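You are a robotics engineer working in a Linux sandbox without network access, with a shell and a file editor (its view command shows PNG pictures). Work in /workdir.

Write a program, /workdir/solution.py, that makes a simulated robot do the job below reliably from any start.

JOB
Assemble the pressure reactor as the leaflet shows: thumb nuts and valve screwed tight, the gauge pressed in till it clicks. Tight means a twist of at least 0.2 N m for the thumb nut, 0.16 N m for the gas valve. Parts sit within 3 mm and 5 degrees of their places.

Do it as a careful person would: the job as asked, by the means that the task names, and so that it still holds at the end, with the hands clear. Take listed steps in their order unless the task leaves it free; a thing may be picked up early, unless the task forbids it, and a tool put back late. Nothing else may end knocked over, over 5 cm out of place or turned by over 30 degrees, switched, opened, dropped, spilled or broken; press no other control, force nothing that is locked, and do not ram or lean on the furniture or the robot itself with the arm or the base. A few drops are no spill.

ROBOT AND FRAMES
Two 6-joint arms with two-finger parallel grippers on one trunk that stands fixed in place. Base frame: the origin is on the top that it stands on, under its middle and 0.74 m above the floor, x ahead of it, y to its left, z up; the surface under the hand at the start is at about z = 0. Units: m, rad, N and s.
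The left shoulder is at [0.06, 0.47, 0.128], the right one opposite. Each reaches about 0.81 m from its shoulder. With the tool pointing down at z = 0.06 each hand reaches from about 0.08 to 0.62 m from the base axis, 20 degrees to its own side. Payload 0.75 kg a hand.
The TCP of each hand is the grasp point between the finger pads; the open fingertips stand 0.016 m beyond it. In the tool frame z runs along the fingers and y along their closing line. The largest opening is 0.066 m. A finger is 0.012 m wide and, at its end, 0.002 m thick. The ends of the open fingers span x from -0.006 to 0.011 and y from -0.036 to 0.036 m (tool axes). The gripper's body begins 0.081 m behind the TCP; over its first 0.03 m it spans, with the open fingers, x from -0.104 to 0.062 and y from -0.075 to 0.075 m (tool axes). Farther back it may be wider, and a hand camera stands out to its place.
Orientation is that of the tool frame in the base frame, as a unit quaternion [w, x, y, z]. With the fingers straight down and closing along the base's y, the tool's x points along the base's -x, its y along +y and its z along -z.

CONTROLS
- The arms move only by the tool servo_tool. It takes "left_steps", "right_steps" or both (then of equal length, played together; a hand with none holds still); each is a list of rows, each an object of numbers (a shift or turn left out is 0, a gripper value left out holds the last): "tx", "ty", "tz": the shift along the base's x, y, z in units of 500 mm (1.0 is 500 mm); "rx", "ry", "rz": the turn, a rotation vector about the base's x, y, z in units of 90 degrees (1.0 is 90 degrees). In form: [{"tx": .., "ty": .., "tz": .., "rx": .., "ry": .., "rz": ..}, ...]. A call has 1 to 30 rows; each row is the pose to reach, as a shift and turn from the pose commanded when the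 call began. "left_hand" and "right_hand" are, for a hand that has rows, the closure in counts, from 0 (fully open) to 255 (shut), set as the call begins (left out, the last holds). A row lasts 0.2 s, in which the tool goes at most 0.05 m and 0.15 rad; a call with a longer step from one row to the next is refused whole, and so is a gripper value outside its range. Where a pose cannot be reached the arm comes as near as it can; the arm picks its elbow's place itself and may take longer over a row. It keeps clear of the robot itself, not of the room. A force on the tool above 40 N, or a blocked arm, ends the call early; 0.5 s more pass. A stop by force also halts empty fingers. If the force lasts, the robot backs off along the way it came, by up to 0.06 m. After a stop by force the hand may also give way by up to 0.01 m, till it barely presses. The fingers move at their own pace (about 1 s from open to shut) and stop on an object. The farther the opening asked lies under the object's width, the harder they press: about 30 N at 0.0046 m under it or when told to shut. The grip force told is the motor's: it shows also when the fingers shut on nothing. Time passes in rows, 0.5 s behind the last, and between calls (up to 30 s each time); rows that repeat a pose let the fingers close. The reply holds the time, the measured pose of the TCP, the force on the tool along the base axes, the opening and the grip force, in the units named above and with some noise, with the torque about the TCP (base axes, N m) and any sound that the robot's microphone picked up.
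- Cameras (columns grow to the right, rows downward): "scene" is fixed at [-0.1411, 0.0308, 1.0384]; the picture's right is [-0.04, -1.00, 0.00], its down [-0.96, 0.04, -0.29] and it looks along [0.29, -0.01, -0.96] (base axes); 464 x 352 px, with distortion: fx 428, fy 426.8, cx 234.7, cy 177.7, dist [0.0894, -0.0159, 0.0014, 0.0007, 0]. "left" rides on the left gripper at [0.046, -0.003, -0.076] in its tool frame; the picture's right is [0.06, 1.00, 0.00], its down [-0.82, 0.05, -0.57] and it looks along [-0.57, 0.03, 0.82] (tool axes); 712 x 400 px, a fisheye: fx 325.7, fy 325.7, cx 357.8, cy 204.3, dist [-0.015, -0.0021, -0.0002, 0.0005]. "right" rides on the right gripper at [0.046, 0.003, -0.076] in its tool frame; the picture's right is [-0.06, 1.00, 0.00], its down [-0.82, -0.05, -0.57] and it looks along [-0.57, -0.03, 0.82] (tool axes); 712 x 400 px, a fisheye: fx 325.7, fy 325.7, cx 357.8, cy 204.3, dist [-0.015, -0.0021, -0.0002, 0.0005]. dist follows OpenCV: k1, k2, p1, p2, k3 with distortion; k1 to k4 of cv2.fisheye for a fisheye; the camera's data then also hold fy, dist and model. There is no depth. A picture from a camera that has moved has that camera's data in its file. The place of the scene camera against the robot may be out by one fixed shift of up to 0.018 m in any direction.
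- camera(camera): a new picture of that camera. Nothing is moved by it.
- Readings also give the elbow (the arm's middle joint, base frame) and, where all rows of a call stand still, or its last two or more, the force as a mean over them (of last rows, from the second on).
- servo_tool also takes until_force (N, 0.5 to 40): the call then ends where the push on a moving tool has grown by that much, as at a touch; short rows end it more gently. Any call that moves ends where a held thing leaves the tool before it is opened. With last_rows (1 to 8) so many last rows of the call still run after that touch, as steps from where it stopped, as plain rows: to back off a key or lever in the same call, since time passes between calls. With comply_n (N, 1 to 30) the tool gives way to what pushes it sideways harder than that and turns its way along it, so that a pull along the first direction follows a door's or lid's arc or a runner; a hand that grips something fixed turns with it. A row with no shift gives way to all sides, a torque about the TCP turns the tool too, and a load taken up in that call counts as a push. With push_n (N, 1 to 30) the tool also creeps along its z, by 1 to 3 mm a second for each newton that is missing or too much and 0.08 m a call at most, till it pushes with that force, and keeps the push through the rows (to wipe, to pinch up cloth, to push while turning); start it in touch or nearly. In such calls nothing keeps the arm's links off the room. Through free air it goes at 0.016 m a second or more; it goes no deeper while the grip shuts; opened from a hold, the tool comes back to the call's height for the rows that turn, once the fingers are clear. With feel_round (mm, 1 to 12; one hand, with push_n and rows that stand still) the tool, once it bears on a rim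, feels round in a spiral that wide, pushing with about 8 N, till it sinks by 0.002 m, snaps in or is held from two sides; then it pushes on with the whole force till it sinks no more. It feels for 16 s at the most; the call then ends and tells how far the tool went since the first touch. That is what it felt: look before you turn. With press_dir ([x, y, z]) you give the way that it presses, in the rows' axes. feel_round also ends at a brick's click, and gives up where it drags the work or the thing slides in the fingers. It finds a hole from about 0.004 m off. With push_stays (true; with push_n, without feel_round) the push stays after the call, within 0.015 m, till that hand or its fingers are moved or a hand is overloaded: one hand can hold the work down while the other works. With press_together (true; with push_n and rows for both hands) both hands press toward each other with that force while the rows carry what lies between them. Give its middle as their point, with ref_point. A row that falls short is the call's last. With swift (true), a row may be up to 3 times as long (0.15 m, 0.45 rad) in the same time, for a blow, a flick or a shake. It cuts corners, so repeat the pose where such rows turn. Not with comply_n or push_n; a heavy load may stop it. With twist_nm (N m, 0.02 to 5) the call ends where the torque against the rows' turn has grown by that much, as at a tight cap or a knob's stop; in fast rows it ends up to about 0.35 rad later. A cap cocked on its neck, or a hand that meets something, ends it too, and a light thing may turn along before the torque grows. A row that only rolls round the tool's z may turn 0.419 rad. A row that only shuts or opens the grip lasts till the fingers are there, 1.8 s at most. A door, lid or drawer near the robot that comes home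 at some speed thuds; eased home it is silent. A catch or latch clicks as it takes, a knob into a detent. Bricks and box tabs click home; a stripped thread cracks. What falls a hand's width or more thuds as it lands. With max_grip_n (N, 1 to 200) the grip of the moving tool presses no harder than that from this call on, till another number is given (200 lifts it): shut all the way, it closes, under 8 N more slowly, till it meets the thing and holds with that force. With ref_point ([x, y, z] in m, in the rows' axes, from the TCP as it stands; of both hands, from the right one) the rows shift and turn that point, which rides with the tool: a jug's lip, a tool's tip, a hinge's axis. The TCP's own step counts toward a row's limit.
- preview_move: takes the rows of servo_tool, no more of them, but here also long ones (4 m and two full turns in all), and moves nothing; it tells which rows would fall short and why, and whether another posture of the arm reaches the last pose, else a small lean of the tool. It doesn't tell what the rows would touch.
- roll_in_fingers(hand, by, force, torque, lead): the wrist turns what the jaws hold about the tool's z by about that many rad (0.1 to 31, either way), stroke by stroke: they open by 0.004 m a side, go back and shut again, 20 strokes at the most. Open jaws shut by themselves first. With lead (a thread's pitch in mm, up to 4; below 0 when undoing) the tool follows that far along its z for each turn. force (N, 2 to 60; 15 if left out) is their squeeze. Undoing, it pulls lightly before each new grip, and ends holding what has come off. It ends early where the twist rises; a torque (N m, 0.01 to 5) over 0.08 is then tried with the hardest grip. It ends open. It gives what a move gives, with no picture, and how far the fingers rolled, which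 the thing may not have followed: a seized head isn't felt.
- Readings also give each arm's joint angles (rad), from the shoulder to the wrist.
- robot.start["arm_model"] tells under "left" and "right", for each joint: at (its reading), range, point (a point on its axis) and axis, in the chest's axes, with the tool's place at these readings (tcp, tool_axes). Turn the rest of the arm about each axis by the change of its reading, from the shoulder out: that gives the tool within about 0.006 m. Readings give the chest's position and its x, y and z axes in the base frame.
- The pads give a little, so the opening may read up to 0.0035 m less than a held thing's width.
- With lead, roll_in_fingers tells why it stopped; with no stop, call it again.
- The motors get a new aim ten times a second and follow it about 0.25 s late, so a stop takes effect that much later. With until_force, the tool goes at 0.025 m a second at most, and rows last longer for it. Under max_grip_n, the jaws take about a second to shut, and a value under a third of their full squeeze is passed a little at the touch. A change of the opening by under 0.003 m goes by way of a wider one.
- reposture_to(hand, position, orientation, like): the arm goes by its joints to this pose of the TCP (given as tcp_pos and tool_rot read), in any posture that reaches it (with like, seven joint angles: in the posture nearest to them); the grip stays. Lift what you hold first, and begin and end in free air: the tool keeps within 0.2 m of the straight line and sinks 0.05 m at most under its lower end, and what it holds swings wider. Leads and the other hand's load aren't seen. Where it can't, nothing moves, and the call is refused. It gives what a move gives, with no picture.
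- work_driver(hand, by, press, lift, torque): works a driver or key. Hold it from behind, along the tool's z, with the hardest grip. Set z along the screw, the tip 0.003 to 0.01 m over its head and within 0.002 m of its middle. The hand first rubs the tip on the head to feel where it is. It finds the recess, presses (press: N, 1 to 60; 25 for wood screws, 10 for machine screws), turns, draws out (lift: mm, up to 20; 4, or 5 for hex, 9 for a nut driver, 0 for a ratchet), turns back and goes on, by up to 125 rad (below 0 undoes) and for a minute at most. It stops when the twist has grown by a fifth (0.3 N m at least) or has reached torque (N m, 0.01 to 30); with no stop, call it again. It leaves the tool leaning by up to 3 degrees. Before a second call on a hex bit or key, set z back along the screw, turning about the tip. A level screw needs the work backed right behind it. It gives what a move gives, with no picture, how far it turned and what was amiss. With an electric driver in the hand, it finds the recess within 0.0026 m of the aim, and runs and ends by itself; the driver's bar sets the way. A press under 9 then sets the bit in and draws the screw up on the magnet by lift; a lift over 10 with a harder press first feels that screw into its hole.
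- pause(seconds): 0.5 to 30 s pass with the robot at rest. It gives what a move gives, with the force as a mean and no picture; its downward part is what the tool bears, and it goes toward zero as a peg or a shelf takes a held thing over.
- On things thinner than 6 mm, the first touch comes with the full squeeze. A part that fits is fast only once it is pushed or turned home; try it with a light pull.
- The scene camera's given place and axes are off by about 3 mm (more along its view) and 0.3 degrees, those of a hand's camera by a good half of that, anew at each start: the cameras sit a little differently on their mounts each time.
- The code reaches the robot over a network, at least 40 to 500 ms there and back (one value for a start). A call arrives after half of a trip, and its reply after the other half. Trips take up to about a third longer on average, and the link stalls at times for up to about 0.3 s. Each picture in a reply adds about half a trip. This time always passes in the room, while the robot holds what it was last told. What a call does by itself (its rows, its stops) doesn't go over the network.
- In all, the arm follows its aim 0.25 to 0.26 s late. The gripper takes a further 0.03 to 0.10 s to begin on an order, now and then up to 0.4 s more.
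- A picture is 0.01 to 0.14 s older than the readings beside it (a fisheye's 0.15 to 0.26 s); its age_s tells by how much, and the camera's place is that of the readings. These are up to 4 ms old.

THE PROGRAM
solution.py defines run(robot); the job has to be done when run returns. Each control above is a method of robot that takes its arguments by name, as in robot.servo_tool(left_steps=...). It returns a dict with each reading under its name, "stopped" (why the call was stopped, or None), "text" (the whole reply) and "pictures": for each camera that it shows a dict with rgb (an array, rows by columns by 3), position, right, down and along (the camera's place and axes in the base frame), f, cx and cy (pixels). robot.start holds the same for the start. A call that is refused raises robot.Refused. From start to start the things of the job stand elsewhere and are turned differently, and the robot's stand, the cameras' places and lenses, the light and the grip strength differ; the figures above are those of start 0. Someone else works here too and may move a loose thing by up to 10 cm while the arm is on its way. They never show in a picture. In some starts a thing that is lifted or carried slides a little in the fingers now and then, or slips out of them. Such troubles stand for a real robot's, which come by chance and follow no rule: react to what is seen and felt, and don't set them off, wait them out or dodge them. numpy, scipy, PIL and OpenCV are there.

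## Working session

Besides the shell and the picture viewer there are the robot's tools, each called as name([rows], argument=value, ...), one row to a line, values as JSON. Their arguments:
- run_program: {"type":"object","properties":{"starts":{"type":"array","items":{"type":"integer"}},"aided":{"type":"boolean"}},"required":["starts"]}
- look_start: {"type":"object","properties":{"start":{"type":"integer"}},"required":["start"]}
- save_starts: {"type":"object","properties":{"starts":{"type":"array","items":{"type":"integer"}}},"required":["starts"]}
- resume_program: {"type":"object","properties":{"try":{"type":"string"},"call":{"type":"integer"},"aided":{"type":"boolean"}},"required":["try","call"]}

Start 0 reads:
time: 0.0
left_tcp_pos: [0.3044, 0.182, 0.2975]
left_tool_rot: [-0.003, 0.0, 1.0, 0.004]
left_contact_force: [-0.3, -0.3, -0.3]
left_wrist_torque: [0.02, 0.0, 0.01]
left_opening: 0.066
left_grip_force: 0.1
left_joint angles: [0.867, 0.103, 0.0, 1.21, 0.0, 1.841, 0.866]
left_elbow: [0.1195, 0.4013, 0.4203]
right_tcp_pos: [0.2784, -0.0832, 0.2743]
right_tool_rot: [-0.002, -0.001, 1.0, -0.006]
right_contact_force: [0.4, -0.2, 0.2]
right_wrist_torque: [0.01, 0.03, 0.01]
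right_opening: 0.0661
right_grip_force: 0.0
right_joint angles: [1.058, 0.351, 0.0, 0.935, -0.002, 1.869, 1.056]
right_elbow: [0.139, -0.3319, 0.3897]
chest position: [-0.0003, 0.0001, 0.128]
chest axes: [[1.0, 0.0004, 0.0], [-0.0004, 1.0, 0.0], [0.0, 0.0, 1.0]]
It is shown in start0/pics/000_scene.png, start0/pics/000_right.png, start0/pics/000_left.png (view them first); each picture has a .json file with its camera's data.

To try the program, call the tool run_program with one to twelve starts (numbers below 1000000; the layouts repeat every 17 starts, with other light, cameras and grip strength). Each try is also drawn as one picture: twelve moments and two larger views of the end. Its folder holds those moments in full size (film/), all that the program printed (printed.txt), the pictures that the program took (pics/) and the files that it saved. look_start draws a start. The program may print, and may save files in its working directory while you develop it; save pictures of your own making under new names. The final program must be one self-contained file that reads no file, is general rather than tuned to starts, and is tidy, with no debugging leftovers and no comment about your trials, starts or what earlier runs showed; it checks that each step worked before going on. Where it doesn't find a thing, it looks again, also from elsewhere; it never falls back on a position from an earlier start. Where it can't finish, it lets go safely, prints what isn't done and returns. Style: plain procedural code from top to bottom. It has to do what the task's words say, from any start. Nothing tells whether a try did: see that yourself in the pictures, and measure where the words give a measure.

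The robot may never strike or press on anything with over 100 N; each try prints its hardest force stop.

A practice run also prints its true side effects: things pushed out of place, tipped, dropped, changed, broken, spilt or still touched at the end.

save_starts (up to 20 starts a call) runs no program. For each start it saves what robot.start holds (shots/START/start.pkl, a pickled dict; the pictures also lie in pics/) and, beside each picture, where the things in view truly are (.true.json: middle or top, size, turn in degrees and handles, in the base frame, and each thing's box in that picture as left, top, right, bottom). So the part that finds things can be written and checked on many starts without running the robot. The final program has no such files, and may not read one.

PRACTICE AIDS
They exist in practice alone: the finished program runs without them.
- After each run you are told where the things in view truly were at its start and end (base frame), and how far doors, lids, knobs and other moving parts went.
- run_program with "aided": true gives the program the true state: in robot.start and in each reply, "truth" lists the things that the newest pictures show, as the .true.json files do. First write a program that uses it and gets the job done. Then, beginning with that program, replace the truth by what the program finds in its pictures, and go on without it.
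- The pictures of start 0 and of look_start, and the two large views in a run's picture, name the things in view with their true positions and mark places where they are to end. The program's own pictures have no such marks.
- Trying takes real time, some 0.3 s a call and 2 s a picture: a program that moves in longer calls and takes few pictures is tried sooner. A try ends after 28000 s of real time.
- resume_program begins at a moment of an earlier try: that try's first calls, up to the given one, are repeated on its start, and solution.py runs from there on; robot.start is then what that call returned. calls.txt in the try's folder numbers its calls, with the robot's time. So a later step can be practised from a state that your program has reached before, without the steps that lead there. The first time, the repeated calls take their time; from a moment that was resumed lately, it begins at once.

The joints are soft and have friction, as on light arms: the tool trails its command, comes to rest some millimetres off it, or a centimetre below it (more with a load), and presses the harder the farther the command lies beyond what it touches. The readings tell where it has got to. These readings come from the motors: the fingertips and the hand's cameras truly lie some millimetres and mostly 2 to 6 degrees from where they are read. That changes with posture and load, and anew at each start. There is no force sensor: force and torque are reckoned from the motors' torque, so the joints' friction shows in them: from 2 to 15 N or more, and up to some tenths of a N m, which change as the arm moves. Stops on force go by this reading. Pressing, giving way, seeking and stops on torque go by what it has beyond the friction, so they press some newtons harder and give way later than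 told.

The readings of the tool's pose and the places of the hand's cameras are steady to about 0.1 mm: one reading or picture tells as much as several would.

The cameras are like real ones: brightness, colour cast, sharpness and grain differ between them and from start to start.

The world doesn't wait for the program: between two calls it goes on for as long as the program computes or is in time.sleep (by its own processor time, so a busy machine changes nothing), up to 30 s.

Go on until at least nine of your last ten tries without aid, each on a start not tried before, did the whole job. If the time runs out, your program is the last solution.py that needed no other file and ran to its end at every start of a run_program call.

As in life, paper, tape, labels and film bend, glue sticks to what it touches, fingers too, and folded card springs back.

```bash
cd /workdir; ls -laR . | head -50; cat start0/pics/*.json; nproc; free -g
```

```text
.:
total 16
drwxr-xr-x  4 agent agent 4096 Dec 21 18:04 .
drwxr-xr-x 22 root  root  4096 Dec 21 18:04 ..
drwxr-xr-x  2 agent agent 4096 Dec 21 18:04 pics
drwxr-xr-x  3 agent agent 4096 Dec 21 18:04 start0

./pics:
total 8
drwxr-xr-x 2 agent agent 4096 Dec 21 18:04 .
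drwxr-xr-x 4 agent agent 4096 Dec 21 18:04 ..

./start0:
total 12
drwxr-xr-x 3 agent agent 4096 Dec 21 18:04 .
drwxr-xr-x 4 agent agent 4096 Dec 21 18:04 ..
drwxr-xr-x 2 agent agent 4096 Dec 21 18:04 pics

./start0/pics:
total 968
drwxr-xr-x 2 agent agent   4096 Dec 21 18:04 .
drwxr-xr-x 3 agent agent   4096 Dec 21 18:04 ..
-rw-r--r-- 1 agent agent    275 Jan  1  1970 000_left.json
-rw-r--r-- 1 agent agent 348320 Jan  1  1970 000_left.png
-rw-r--r-- 1 agent agent    278 Jan  1  1970 000_right.json
-rw-r--r-- 1 agent agent 377456 Jan  1  1970 000_right.png
-rw-r--r-- 1 agent agent    278 Jan  1  1970 000_scene.json
-rw-r--r-- 1 agent agent 237290 Jan  1  1970 000_scene.png
{"position": [0.2586, 0.1785, 0.3739], "right": [-0.0607, 0.9981, 0.0093], "down": [0.8199, 0.0446, 0.5707], "along": [0.5692, 0.0423, -0.8211], "f": 325.7, "cx": 357.8, "cy": 204.3, "fy": 325.7, "dist": [-0.015, -0.0021, -0.0002, 0.0005], "model": "fisheye", "age_s": 0.208}{"position": [0.2324, -0.0795, 0.3506], "right": [0.0579, 0.9982, -0.0114], "down": [0.8183, -0.0409, 0.5732], "along": [0.5718, -0.0424, -0.8193], "f": 325.7, "cx": 357.8, "cy": 204.3, "fy": 325.7, "dist": [-0.015, -0.0021, -0.0002, 0.0005], "model": "fisheye", "age_s": 0.197}{"position": [-0.1411, 0.0308, 1.0384], "right": [-0.0427, -0.9991, 0.0], "down": [-0.9553, 0.0408, -0.2927], "along": [0.2924, -0.0125, -0.9562], "f": 428.0, "cx": 234.7, "cy": 177.7, "fy": 426.8, "dist": [0.0894, -0.0159, 0.0014, 0.0007, 0], "model": "radial", "age_s": 0.029}2
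               total        used        free      shared  buff/cache   available
Mem:               3           0           3           0           0           3
Swap:              0           0           0
```

View /workdir/start0/pics/000_scene.png

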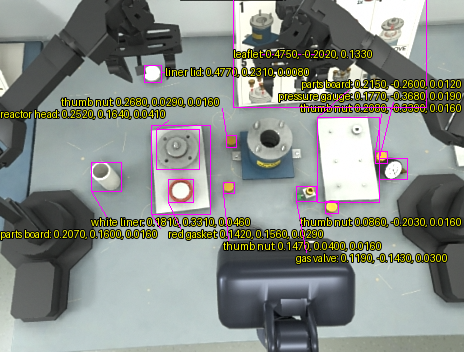

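View /workdir/start0/pics/000_right.png

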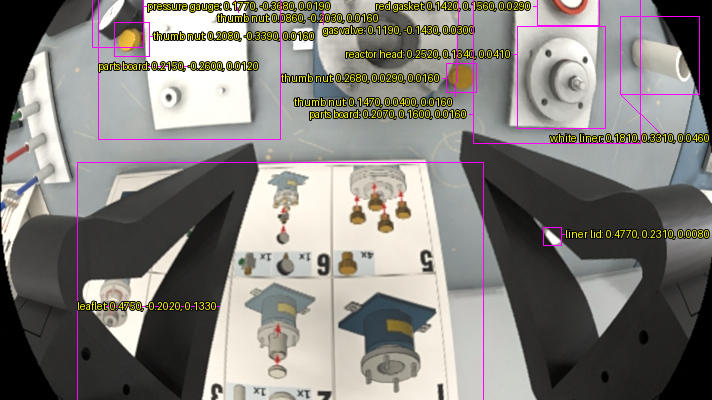

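View /workdir/start0/pics/000_left.png

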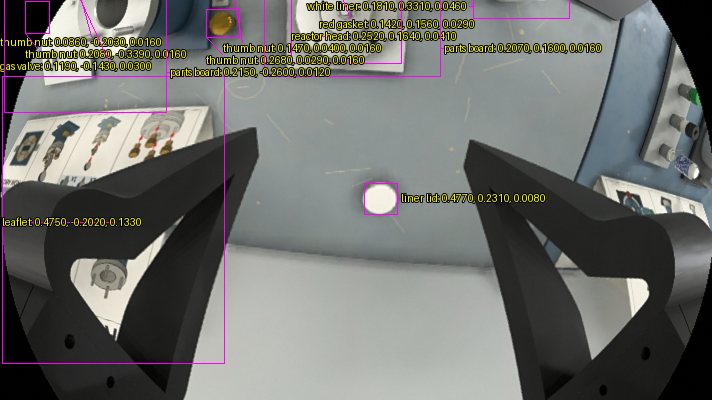

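save_starts(starts=[0,1,2,3,4,5,6,7,8,9,10,11,12,13,14,15,16])

```text
shots/0: start.pkl, pics/000_scene.true.json, pics/000_right.true.json, pics/000_left.true.json
shots/1: start.pkl, pics/000_scene.true.json, pics/000_right.true.json, pics/000_left.true.json
shots/2: start.pkl, pics/000_scene.true.json, pics/000_right.true.json, pics/000_left.true.json
shots/3: start.pkl, pics/000_scene.true.json, pics/000_right.true.json, pics/000_left.true.json
shots/4: start.pkl, pics/000_scene.true.json, pics/000_right.true.json, pics/000_left.true.json
shots/5: start.pkl, pics/000_scene.true.json, pics/000_right.true.json, pics/000_left.true.json
shots/6: start.pkl, pics/000_scene.true.json, pics/000_right.true.json, pics/000_left.true.json
shots/7: start.pkl, pics/000_scene.true.json, pics/000_right.true.json, pics/000_left.true.json
shots/8: start.pkl, pics/000_scene.true.json, pics/000_right.true.json, pics/000_left.true.json
shots/9: start.pkl, pics/000_scene.true.json, pics/000_right.true.json, pics/000_left.true.json
shots/10: start.pkl, pics/000_scene.true.json, pics/000_right.true.json, pics/000_left.true.json
shots/11: start.pkl, pics/000_scene.true.json, pics/000_right.true.json, pics/000_left.true.json
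shots/12: start.pkl, pics/000_scene.true.json, pics/000_right.true.json, pics/000_left.true.json
shots/13: start.pkl, pics/000_scene.true.json, pics/000_right.true.json, pics/000_left.true.json
shots/14: start.pkl, pics/000_scene.true.json, pics/000_right.true.json, pics/000_left.true.json
shots/15: start.pkl, pics/000_scene.true.json, pics/000_right.true.json, pics/000_left.true.json
shots/16: start.pkl, pics/000_scene.true.json, pics/000_right.true.json, pics/000_left.true.json
```

```bash
cd /workdir; ls -R shots/0; cat shots/0/pics/000_scene.true.json; echo; python3 -c "
import pickle
s=pickle.load(open('shots/0/start.pkl','rb'))
for k,v in s.items():
    if k=='pictures':
        for c,p in v.items():
            print(c,{a:(b if a!='rgb' else b.shape) for a,b in p.items()})
    else: print(k,':',v)
"; python3 -V; pip list 2>/dev/null
```

```text
shots/0:
pics
start.pkl

shots/0/pics:
000_left.json
000_left.png
000_left.true.json
000_right.json
000_right.png
000_right.true.json
000_scene.json
000_scene.png
000_scene.true.json
{"time_s": 0.0, "things": [{"name": "white liner", "centre": [0.181, 0.331, 0.046], "size": [0.044, 0.044, 0.091], "yaw": 105.0, "tilt": 0, "foot_top_z": [0.0, 0.091], "box": [91, 162, 121, 191]}, {"name": "liner lid", "centre": [0.477, 0.231, 0.008], "size": [0.044, 0.044, 0.015], "yaw": 62.0, "tilt": 0, "foot_top_z": [0.0, 0.015], "box": [144, 65, 161, 82]}, {"name": "red gasket", "centre": [0.142, 0.156, 0.029], "size": [0.058, 0.057, 0.006], "yaw": -86.0, "tilt": 0, "foot_top_z": [0.026, 0.032], "box": [168, 179, 193, 202]}, {"name": "reactor head", "centre": [0.252, 0.164, 0.041], "size": [0.104, 0.104, 0.042], "yaw": -86.0, "tilt": 0, "foot_top_z": [0.02, 0.062], "box": [156, 129, 199, 169]}, {"name": "thumb nut", "centre": [0.086, -0.203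, 0.016], "size": [0.026, 0.026, 0.031], "yaw": -143.0, "tilt": 0, "foot_top_z": [0.0, 0.031], "box": [325, 201, 338, 213]}, {"name": "thumb nut", "centre": [0.208, -0.339, 0.016], "size": [0.026, 0.026, 0.031], "yaw": -116.0, "tilt": 0, "foot_top_z": [0.0, 0.031], "box": [375, 151, 387, 163]}, {"name": "thumb nut", "centre": [0.147, 0.04, 0.016], "size": [0.026, 0.026, 0.031], "yaw": 89.0, "tilt": 0, "foot_top_z": [0.0, 0.031], "box": [223, 182, 234, 193]}, {"name": "thumb nut", "centre": [0.268, 0.029, 0.016], "size": [0.026, 0.026, 0.031], "yaw": 34.0, "tilt": 0, "foot_top_z": [0.0, 0.031], "box": [226, 135, 236, 147]}, {"name": "gas valve", "centre": [0.119, -0.143, 0.03], "size": [0.042, 0.026, 0.06], "yaw": 107.0, "tilt": 0, "foot_top_z": [0.0, 0.06], "box": [296, 186, 316, 201]}, {"name": "pressure gauge", "centre": [0.177, -0.368, 0.019], "size": [0.05, 0.022, 0.075], "yaw": -23.0, "tilt": 65, "foot_top_z": [-0.018, 0.056], "box": [379, 158, 407, 179]}, {"name": "leaflet", "centre": [0.475, -0.202, 0.133], "size": [0.42, 0.193, 0.265], "yaw": -88.0, "tilt": 0, "foot_top_z": [0.0, 0.265], "box": [233, -2, 426, 107]}, {"name": "parts board", "centre": [0.207, 0.16, 0.016], "size": [0.13, 0.22, 0.031], "yaw": -86.0, "tilt": 0, "foot_top_z": [0.0, 0.031], "box": [151, 125, 210, 214]}, {"name": "parts board", "centre": [0.215, -0.26, 0.012], "size": [0.13, 0.22, 0.024], "yaw": -90.0, "tilt": 0, "foot_top_z": [0.0, 0.025], "box": [317, 117, 379, 202]}]}
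stopped : None
text : time: 0.0
left_tcp_pos: [0.3044, 0.182, 0.2975]
left_tool_rot: [-0.003, 0.0, 1.0, 0.004]
left_contact_force: [-0.3, -0.3, -0.3]
left_wrist_torque: [0.02, 0.0, 0.01]
left_opening: 0.066
left_grip_force: 0.1
left_joint angles: [0.867, 0.103, 0.0, 1.21, 0.0, 1.841, 0.866]
left_elbow: [0.1195, 0.4013, 0.4203]
right_tcp_pos: [0.2784, -0.0832, 0.2743]
right_tool_rot: [-0.002, -0.001, 1.0, -0.006]
right_contact_force: [0.4, -0.2, 0.2]
right_wrist_torque: [0.01, 0.03, 0.01]
right_opening: 0.0661
right_grip_force: 0.0
right_joint angles: [1.058, 0.351, 0.0, 0.935, -0.002, 1.869, 1.056]
right_elbow: [0.139, -0.3319, 0.3897]
chest position: [-0.0003, 0.0001, 0.128]
chest axes: [[1.0, 0.0004, 0.0], [-0.0004, 1.0, 0.0], [0.0, 0.0, 1.0]]
time : 0.0
left_tcp_pos : [0.3044, 0.182, 0.2975]
left_tool_rot : [-0.003, 0.0, 1.0, 0.004]
left_contact_force : [-0.3, -0.3, -0.3]
left_wrist_torque : [0.02, 0.0, 0.01]
left_opening : 0.066
left_grip_force : 0.1
left_joint angles : [0.867, 0.103, 0.0, 1.21, 0.0, 1.841, 0.866]
left_elbow : [0.1195, 0.4013, 0.4203]
right_tcp_pos : [0.2784, -0.0832, 0.2743]
right_tool_rot : [-0.002, -0.001, 1.0, -0.006]
right_contact_force : [0.4, -0.2, 0.2]
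right_wrist_torque : [0.01, 0.03, 0.01]
right_opening : 0.0661
right_grip_force : 0.0
right_joint angles : [1.058, 0.351, 0.0, 0.935, -0.002, 1.869, 1.056]
right_elbow : [0.139, -0.3319, 0.3897]
chest position : [-0.0003, 0.0001, 0.128]
chest axes : [[1.0, 0.0004, 0.0], [-0.0004, 1.0, 0.0], [0.0, 0.0, 1.0]]
scene {'position': array([-0.1411,  0.0308,  1.0384]), 'right': array([-0.0427, -0.9991,  0.    ]), 'down': array([-0.9553,  0.0408, -0.2927]), 'along': array([ 0.2924, -0.0125, -0.9562]), 'f': 428.0, 'cx': 234.7, 'cy': 177.7, 'fy': 426.8, 'dist': array([ 0.0894, -0.0159,  0.0014,  0.0007,  0.    ]), 'model': 'radial', 'age_s': 0.029, 'rgb': (352, 464, 3)}
right {'position': array([ 0.2324, -0.0795,  0.3506]), 'right': array([ 0.0579,  0.9982, -0.0114]), 'down': array([ 0.8183, -0.0409,  0.5732]), 'along': array([ 0.5718, -0.0424, -0.8193]), 'f': 325.7, 'cx': 357.8, 'cy': 204.3, 'fy': 325.7, 'dist': array([-0.015 , -0.0021, -0.0002,  0.0005]), 'model': 'fisheye', 'age_s': 0.197, 'rgb': (400, 712, 3)}
left {'position': array([0.2586, 0.1785, 0.3739]), 'right': array([-0.0607,  0.9981,  0.0093]), 'down': array([0.8199, 0.0446, 0.5707]), 'along': array([ 0.5692,  0.0423, -0.8211]), 'f': 325.7, 'cx': 357.8, 'cy': 204.3, 'fy': 325.7, 'dist': array([-0.015 , -0.0021, -0.0002,  0.0005]), 'model': 'fisheye', 'age_s': 0.208, 'rgb': (400, 712, 3)}
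arm_model : {'left': {'at': [0.86708, 0.10228, 0.0, 1.20951, 0.0007, 1.84132, 0.86656], 'range': [[-3.05433, 3.05433], [-1.81514, 1.22173], [0.0, 0.0], [0.03491, 3.10669], [-3.05433, 3.05433], [-1.8326, 2.19911], [-3.05433, 3.05433]], 'point': [[0.06, 0.47, -0.048], [0.06, 0.47, 0.0], [0.06, 0.47, 0.0], [0.1181, 0.4015, 0.2924], [0.2432, 0.2541, 0.3436], [0.3058, 0.1804, 0.3692], [0.305, 0.1813, 0.2645]], 'axis': [[0.0, 0.0, -1.0], [0.7624, 0.6471, 0.0], [0.0, 0.0, 0.0], [0.7624, 0.6471, 0.0], [-0.6255, 0.737, -0.2562], [0.7625, 0.647, -0.0006], [0.0079, -0.0084, 0.9999]], 'slides': [False, False, False, False, False, False, False], 'tcp': [0.3043, 0.1821, 0.1695], 'tool_axes': [[-1.0, -0.0002, 0.0071], [-0.0001, 1.0, 0.0084], [-0.0071, 0.0084, -0.9999]]}, 'right': {'at': [1.05749, 0.34994, 0.0, 0.93497, -0.00157, 1.86925, 1.05523], 'range': [[-3.05433, 3.05433], [-1.81514, 1.22173], [0.0, 0.0], [0.03491, 3.10669], [-3.05433, 3.05433], [-1.8326, 2.19911], [-3.05433, 3.05433]], 'point': [[0.06, -0.47, -0.048], [0.06, -0.47, 0.0], [0.06, -0.47, 0.0], [0.138, -0.3317, 0.2614], [0.2322, -0.1645, 0.3178], [0.2793, -0.0809, 0.346], [0.2788, -0.0821, 0.2413]], 'axis': [[0.0, 0.0, 1.0], [-0.8711, 0.491, 0.0], [0.0, 0.0, 0.0], [-0.8711, 0.491, 0.0], [0.4711, 0.8358, 0.282], [-0.8709, 0.4914, -0.0015], [-0.0049, -0.0117, -0.9999]], 'slides': [False, False, False, False, False, False, False], 'tcp': [0.2784, -0.0833, 0.1463], 'tool_axes': [[-1.0, -0.0011, 0.0041], [-0.0012, 0.9999, -0.0117], [-0.0041, -0.0117, -0.9999]]}}
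Python 3.13.15
```

```bash
cd /workdir; python3 -c "
import numpy, scipy, cv2, PIL
print(numpy.__version__, scipy.__version__, cv2.__version__, PIL.__version__)
import importlib
for m in ['torch','sklearn','matplotlib','mujoco','skimage','numba','jax']:
    try: importlib.import_module(m); print(m,'ok')
    except Exception as e: print(m,'no')
"; which gcc g++ cc
mkdir -p tmp; python3 -c "
import cv2,numpy as np,pickle
ims=[]
for i in range(17):
    s=pickle.load(open(f'shots/{i}/start.pkl','rb'))
    im=s['pictures']['scene']['rgb'][:,:,::-1].copy()
    print(i,im.shape,s['pictures']['scene']['position'],s['left_tcp_pos'],s['right_tcp_pos'],s['chest position'],s['pictures']['left']['rgb'].shape)
    im=cv2.resize(im,(928,704),interpolation=cv2.INTER_CUBIC)
    cv2.putText(im,str(i),(10,690),0,1,(0,0,255),2)
    ims.append(im)
ims+= [ims[0]*0]*3
for k in range(5):
    g=np.vstack([np.hstack(ims[4*k:4*k+2]),np.hstack(ims[4*k+2:4*k+4])])
    cv2.imwrite(f'tmp/sc{k}.png',g)
"
```

```text
2.3.5 1.16.1 4.12.0 12.3.0
torch no
sklearn no
matplotlib no
mujoco ok
skimage no
numba no
jax no
0 (352, 464, 3) [-0.1411  0.0308  1.0384] [0.3044, 0.182, 0.2975] [0.2784, -0.0832, 0.2743] [-0.0003, 0.0001, 0.128] (400, 712, 3)
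1 (352, 464, 3) [-0.6066 -0.8337  0.5381] [0.2807, 0.0743, 0.2736] [0.3175, -0.1578, 0.2754] [-0.0001, -0.0001, 0.128] (400, 712, 3)
2 (352, 464, 3) [-0.6798 -0.7318  0.4434] [0.2989, 0.2934, 0.3335] [0.2879, -0.0372, 0.2737] [0.0, -0.0003, 0.128] (400, 712, 3)
3 (352, 464, 3) [-0.4324 -1.0657  0.5151] [0.3315, 0.1257, 0.2741] [0.2729, -0.0984, 0.3033] [-0.0, 0.0001, 0.1279] (400, 712, 3)
4 (352, 464, 3) [-0.2887 -0.5957  0.44  ] [0.3183, 0.1567, 0.2745] [0.2826, -0.0637, 0.2741] [-0.0001, -0.0002, 0.128] (400, 712, 3)
5 (352, 464, 3) [-0.3505  0.5677  0.4206] [0.3138, 0.1656, 0.2746] [0.322, -0.1467, 0.2748] [0.0, 0.0002, 0.128] (400, 712, 3)
6 (352, 464, 3) [-0.274  -0.6925  0.4387] [0.3028, 0.1849, 0.275] [0.2788, -0.0799, 0.2738] [0.0001, -0.0001, 0.128] (400, 712, 3)
7 (352, 464, 3) [-0.1178 -0.2176  1.0312] [0.2868, 0.0479, 0.2738] [0.3587, -0.2775, 0.2756] [-0.0001, 0.0001, 0.1279] (400, 712, 3)
8 (352, 464, 3) [-0.3941  0.6224  0.4437] [0.3335, 0.1213, 0.2738] [0.2685, -0.1091, 0.2951] [-0.0001, 0.0001, 0.1278] (400, 712, 3)
9 (352, 464, 3) [-0.3817 -0.6618  0.5054] [0.2777, 0.0831, 0.2746] [0.2993, -0.1889, 0.2752] [0.0001, -0.0001, 0.1281] (400, 712, 3)
10 (352, 464, 3) [-0.1239 -1.1359  0.6396] [0.2783, 0.0831, 0.2742] [0.3207, -0.1498, 0.2741] [0.0, 0.0002, 0.1281] (400, 712, 3)
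11 (352, 464, 3) [-0.3314 -0.4564  0.7223] [0.2834, 0.0627, 0.2735] [0.2454, -0.154, 0.2752] [0.0, 0.0002, 0.128] (400, 712, 3)
12 (352, 464, 3) [-0.388  -0.7571  0.4361] [0.3267, 0.1384, 0.2749] [0.3006, -0.4695, 0.3263] [-0.0001, -0.0001, 0.128] (400, 712, 3)
13 (352, 464, 3) [-0.2917 -0.6331  0.3905] [0.3256, 0.1405, 0.2752] [0.2801, -0.0766, 0.2744] [-0.0001, -0.0, 0.128] (400, 712, 3)
14 (352, 464, 3) [-0.3635  0.6216  0.458 ] [0.3038, 0.183, 0.2758] [0.2778, -0.0817, 0.2741] [0.0001, 0.0001, 0.128] (400, 712, 3)
15 (352, 464, 3) [ 0.1185 -0.7887  0.4745] [0.3209, 0.1498, 0.2749] [0.2659, -0.1159, 0.31] [0.0001, -0.0, 0.128] (400, 712, 3)
16 (352, 464, 3) [-0.3738 -0.8547  0.4128] [0.3481, 0.3643, 0.2989] [0.3975, -0.4696, 0.325] [-0.0001, 0.0, 0.1279] (400, 712, 3)which: no gcc in (/usr/local/sbin:/usr/local/bin:/usr/sbin:/usr/bin:/sbin:/bin)
which: no g++ in (/usr/local/sbin:/usr/local/bin:/usr/sbin:/usr/bin:/sbin:/bin)
which: no cc in (/usr/local/sbin:/usr/local/bin:/usr/sbin:/usr/bin:/sbin:/bin)
```

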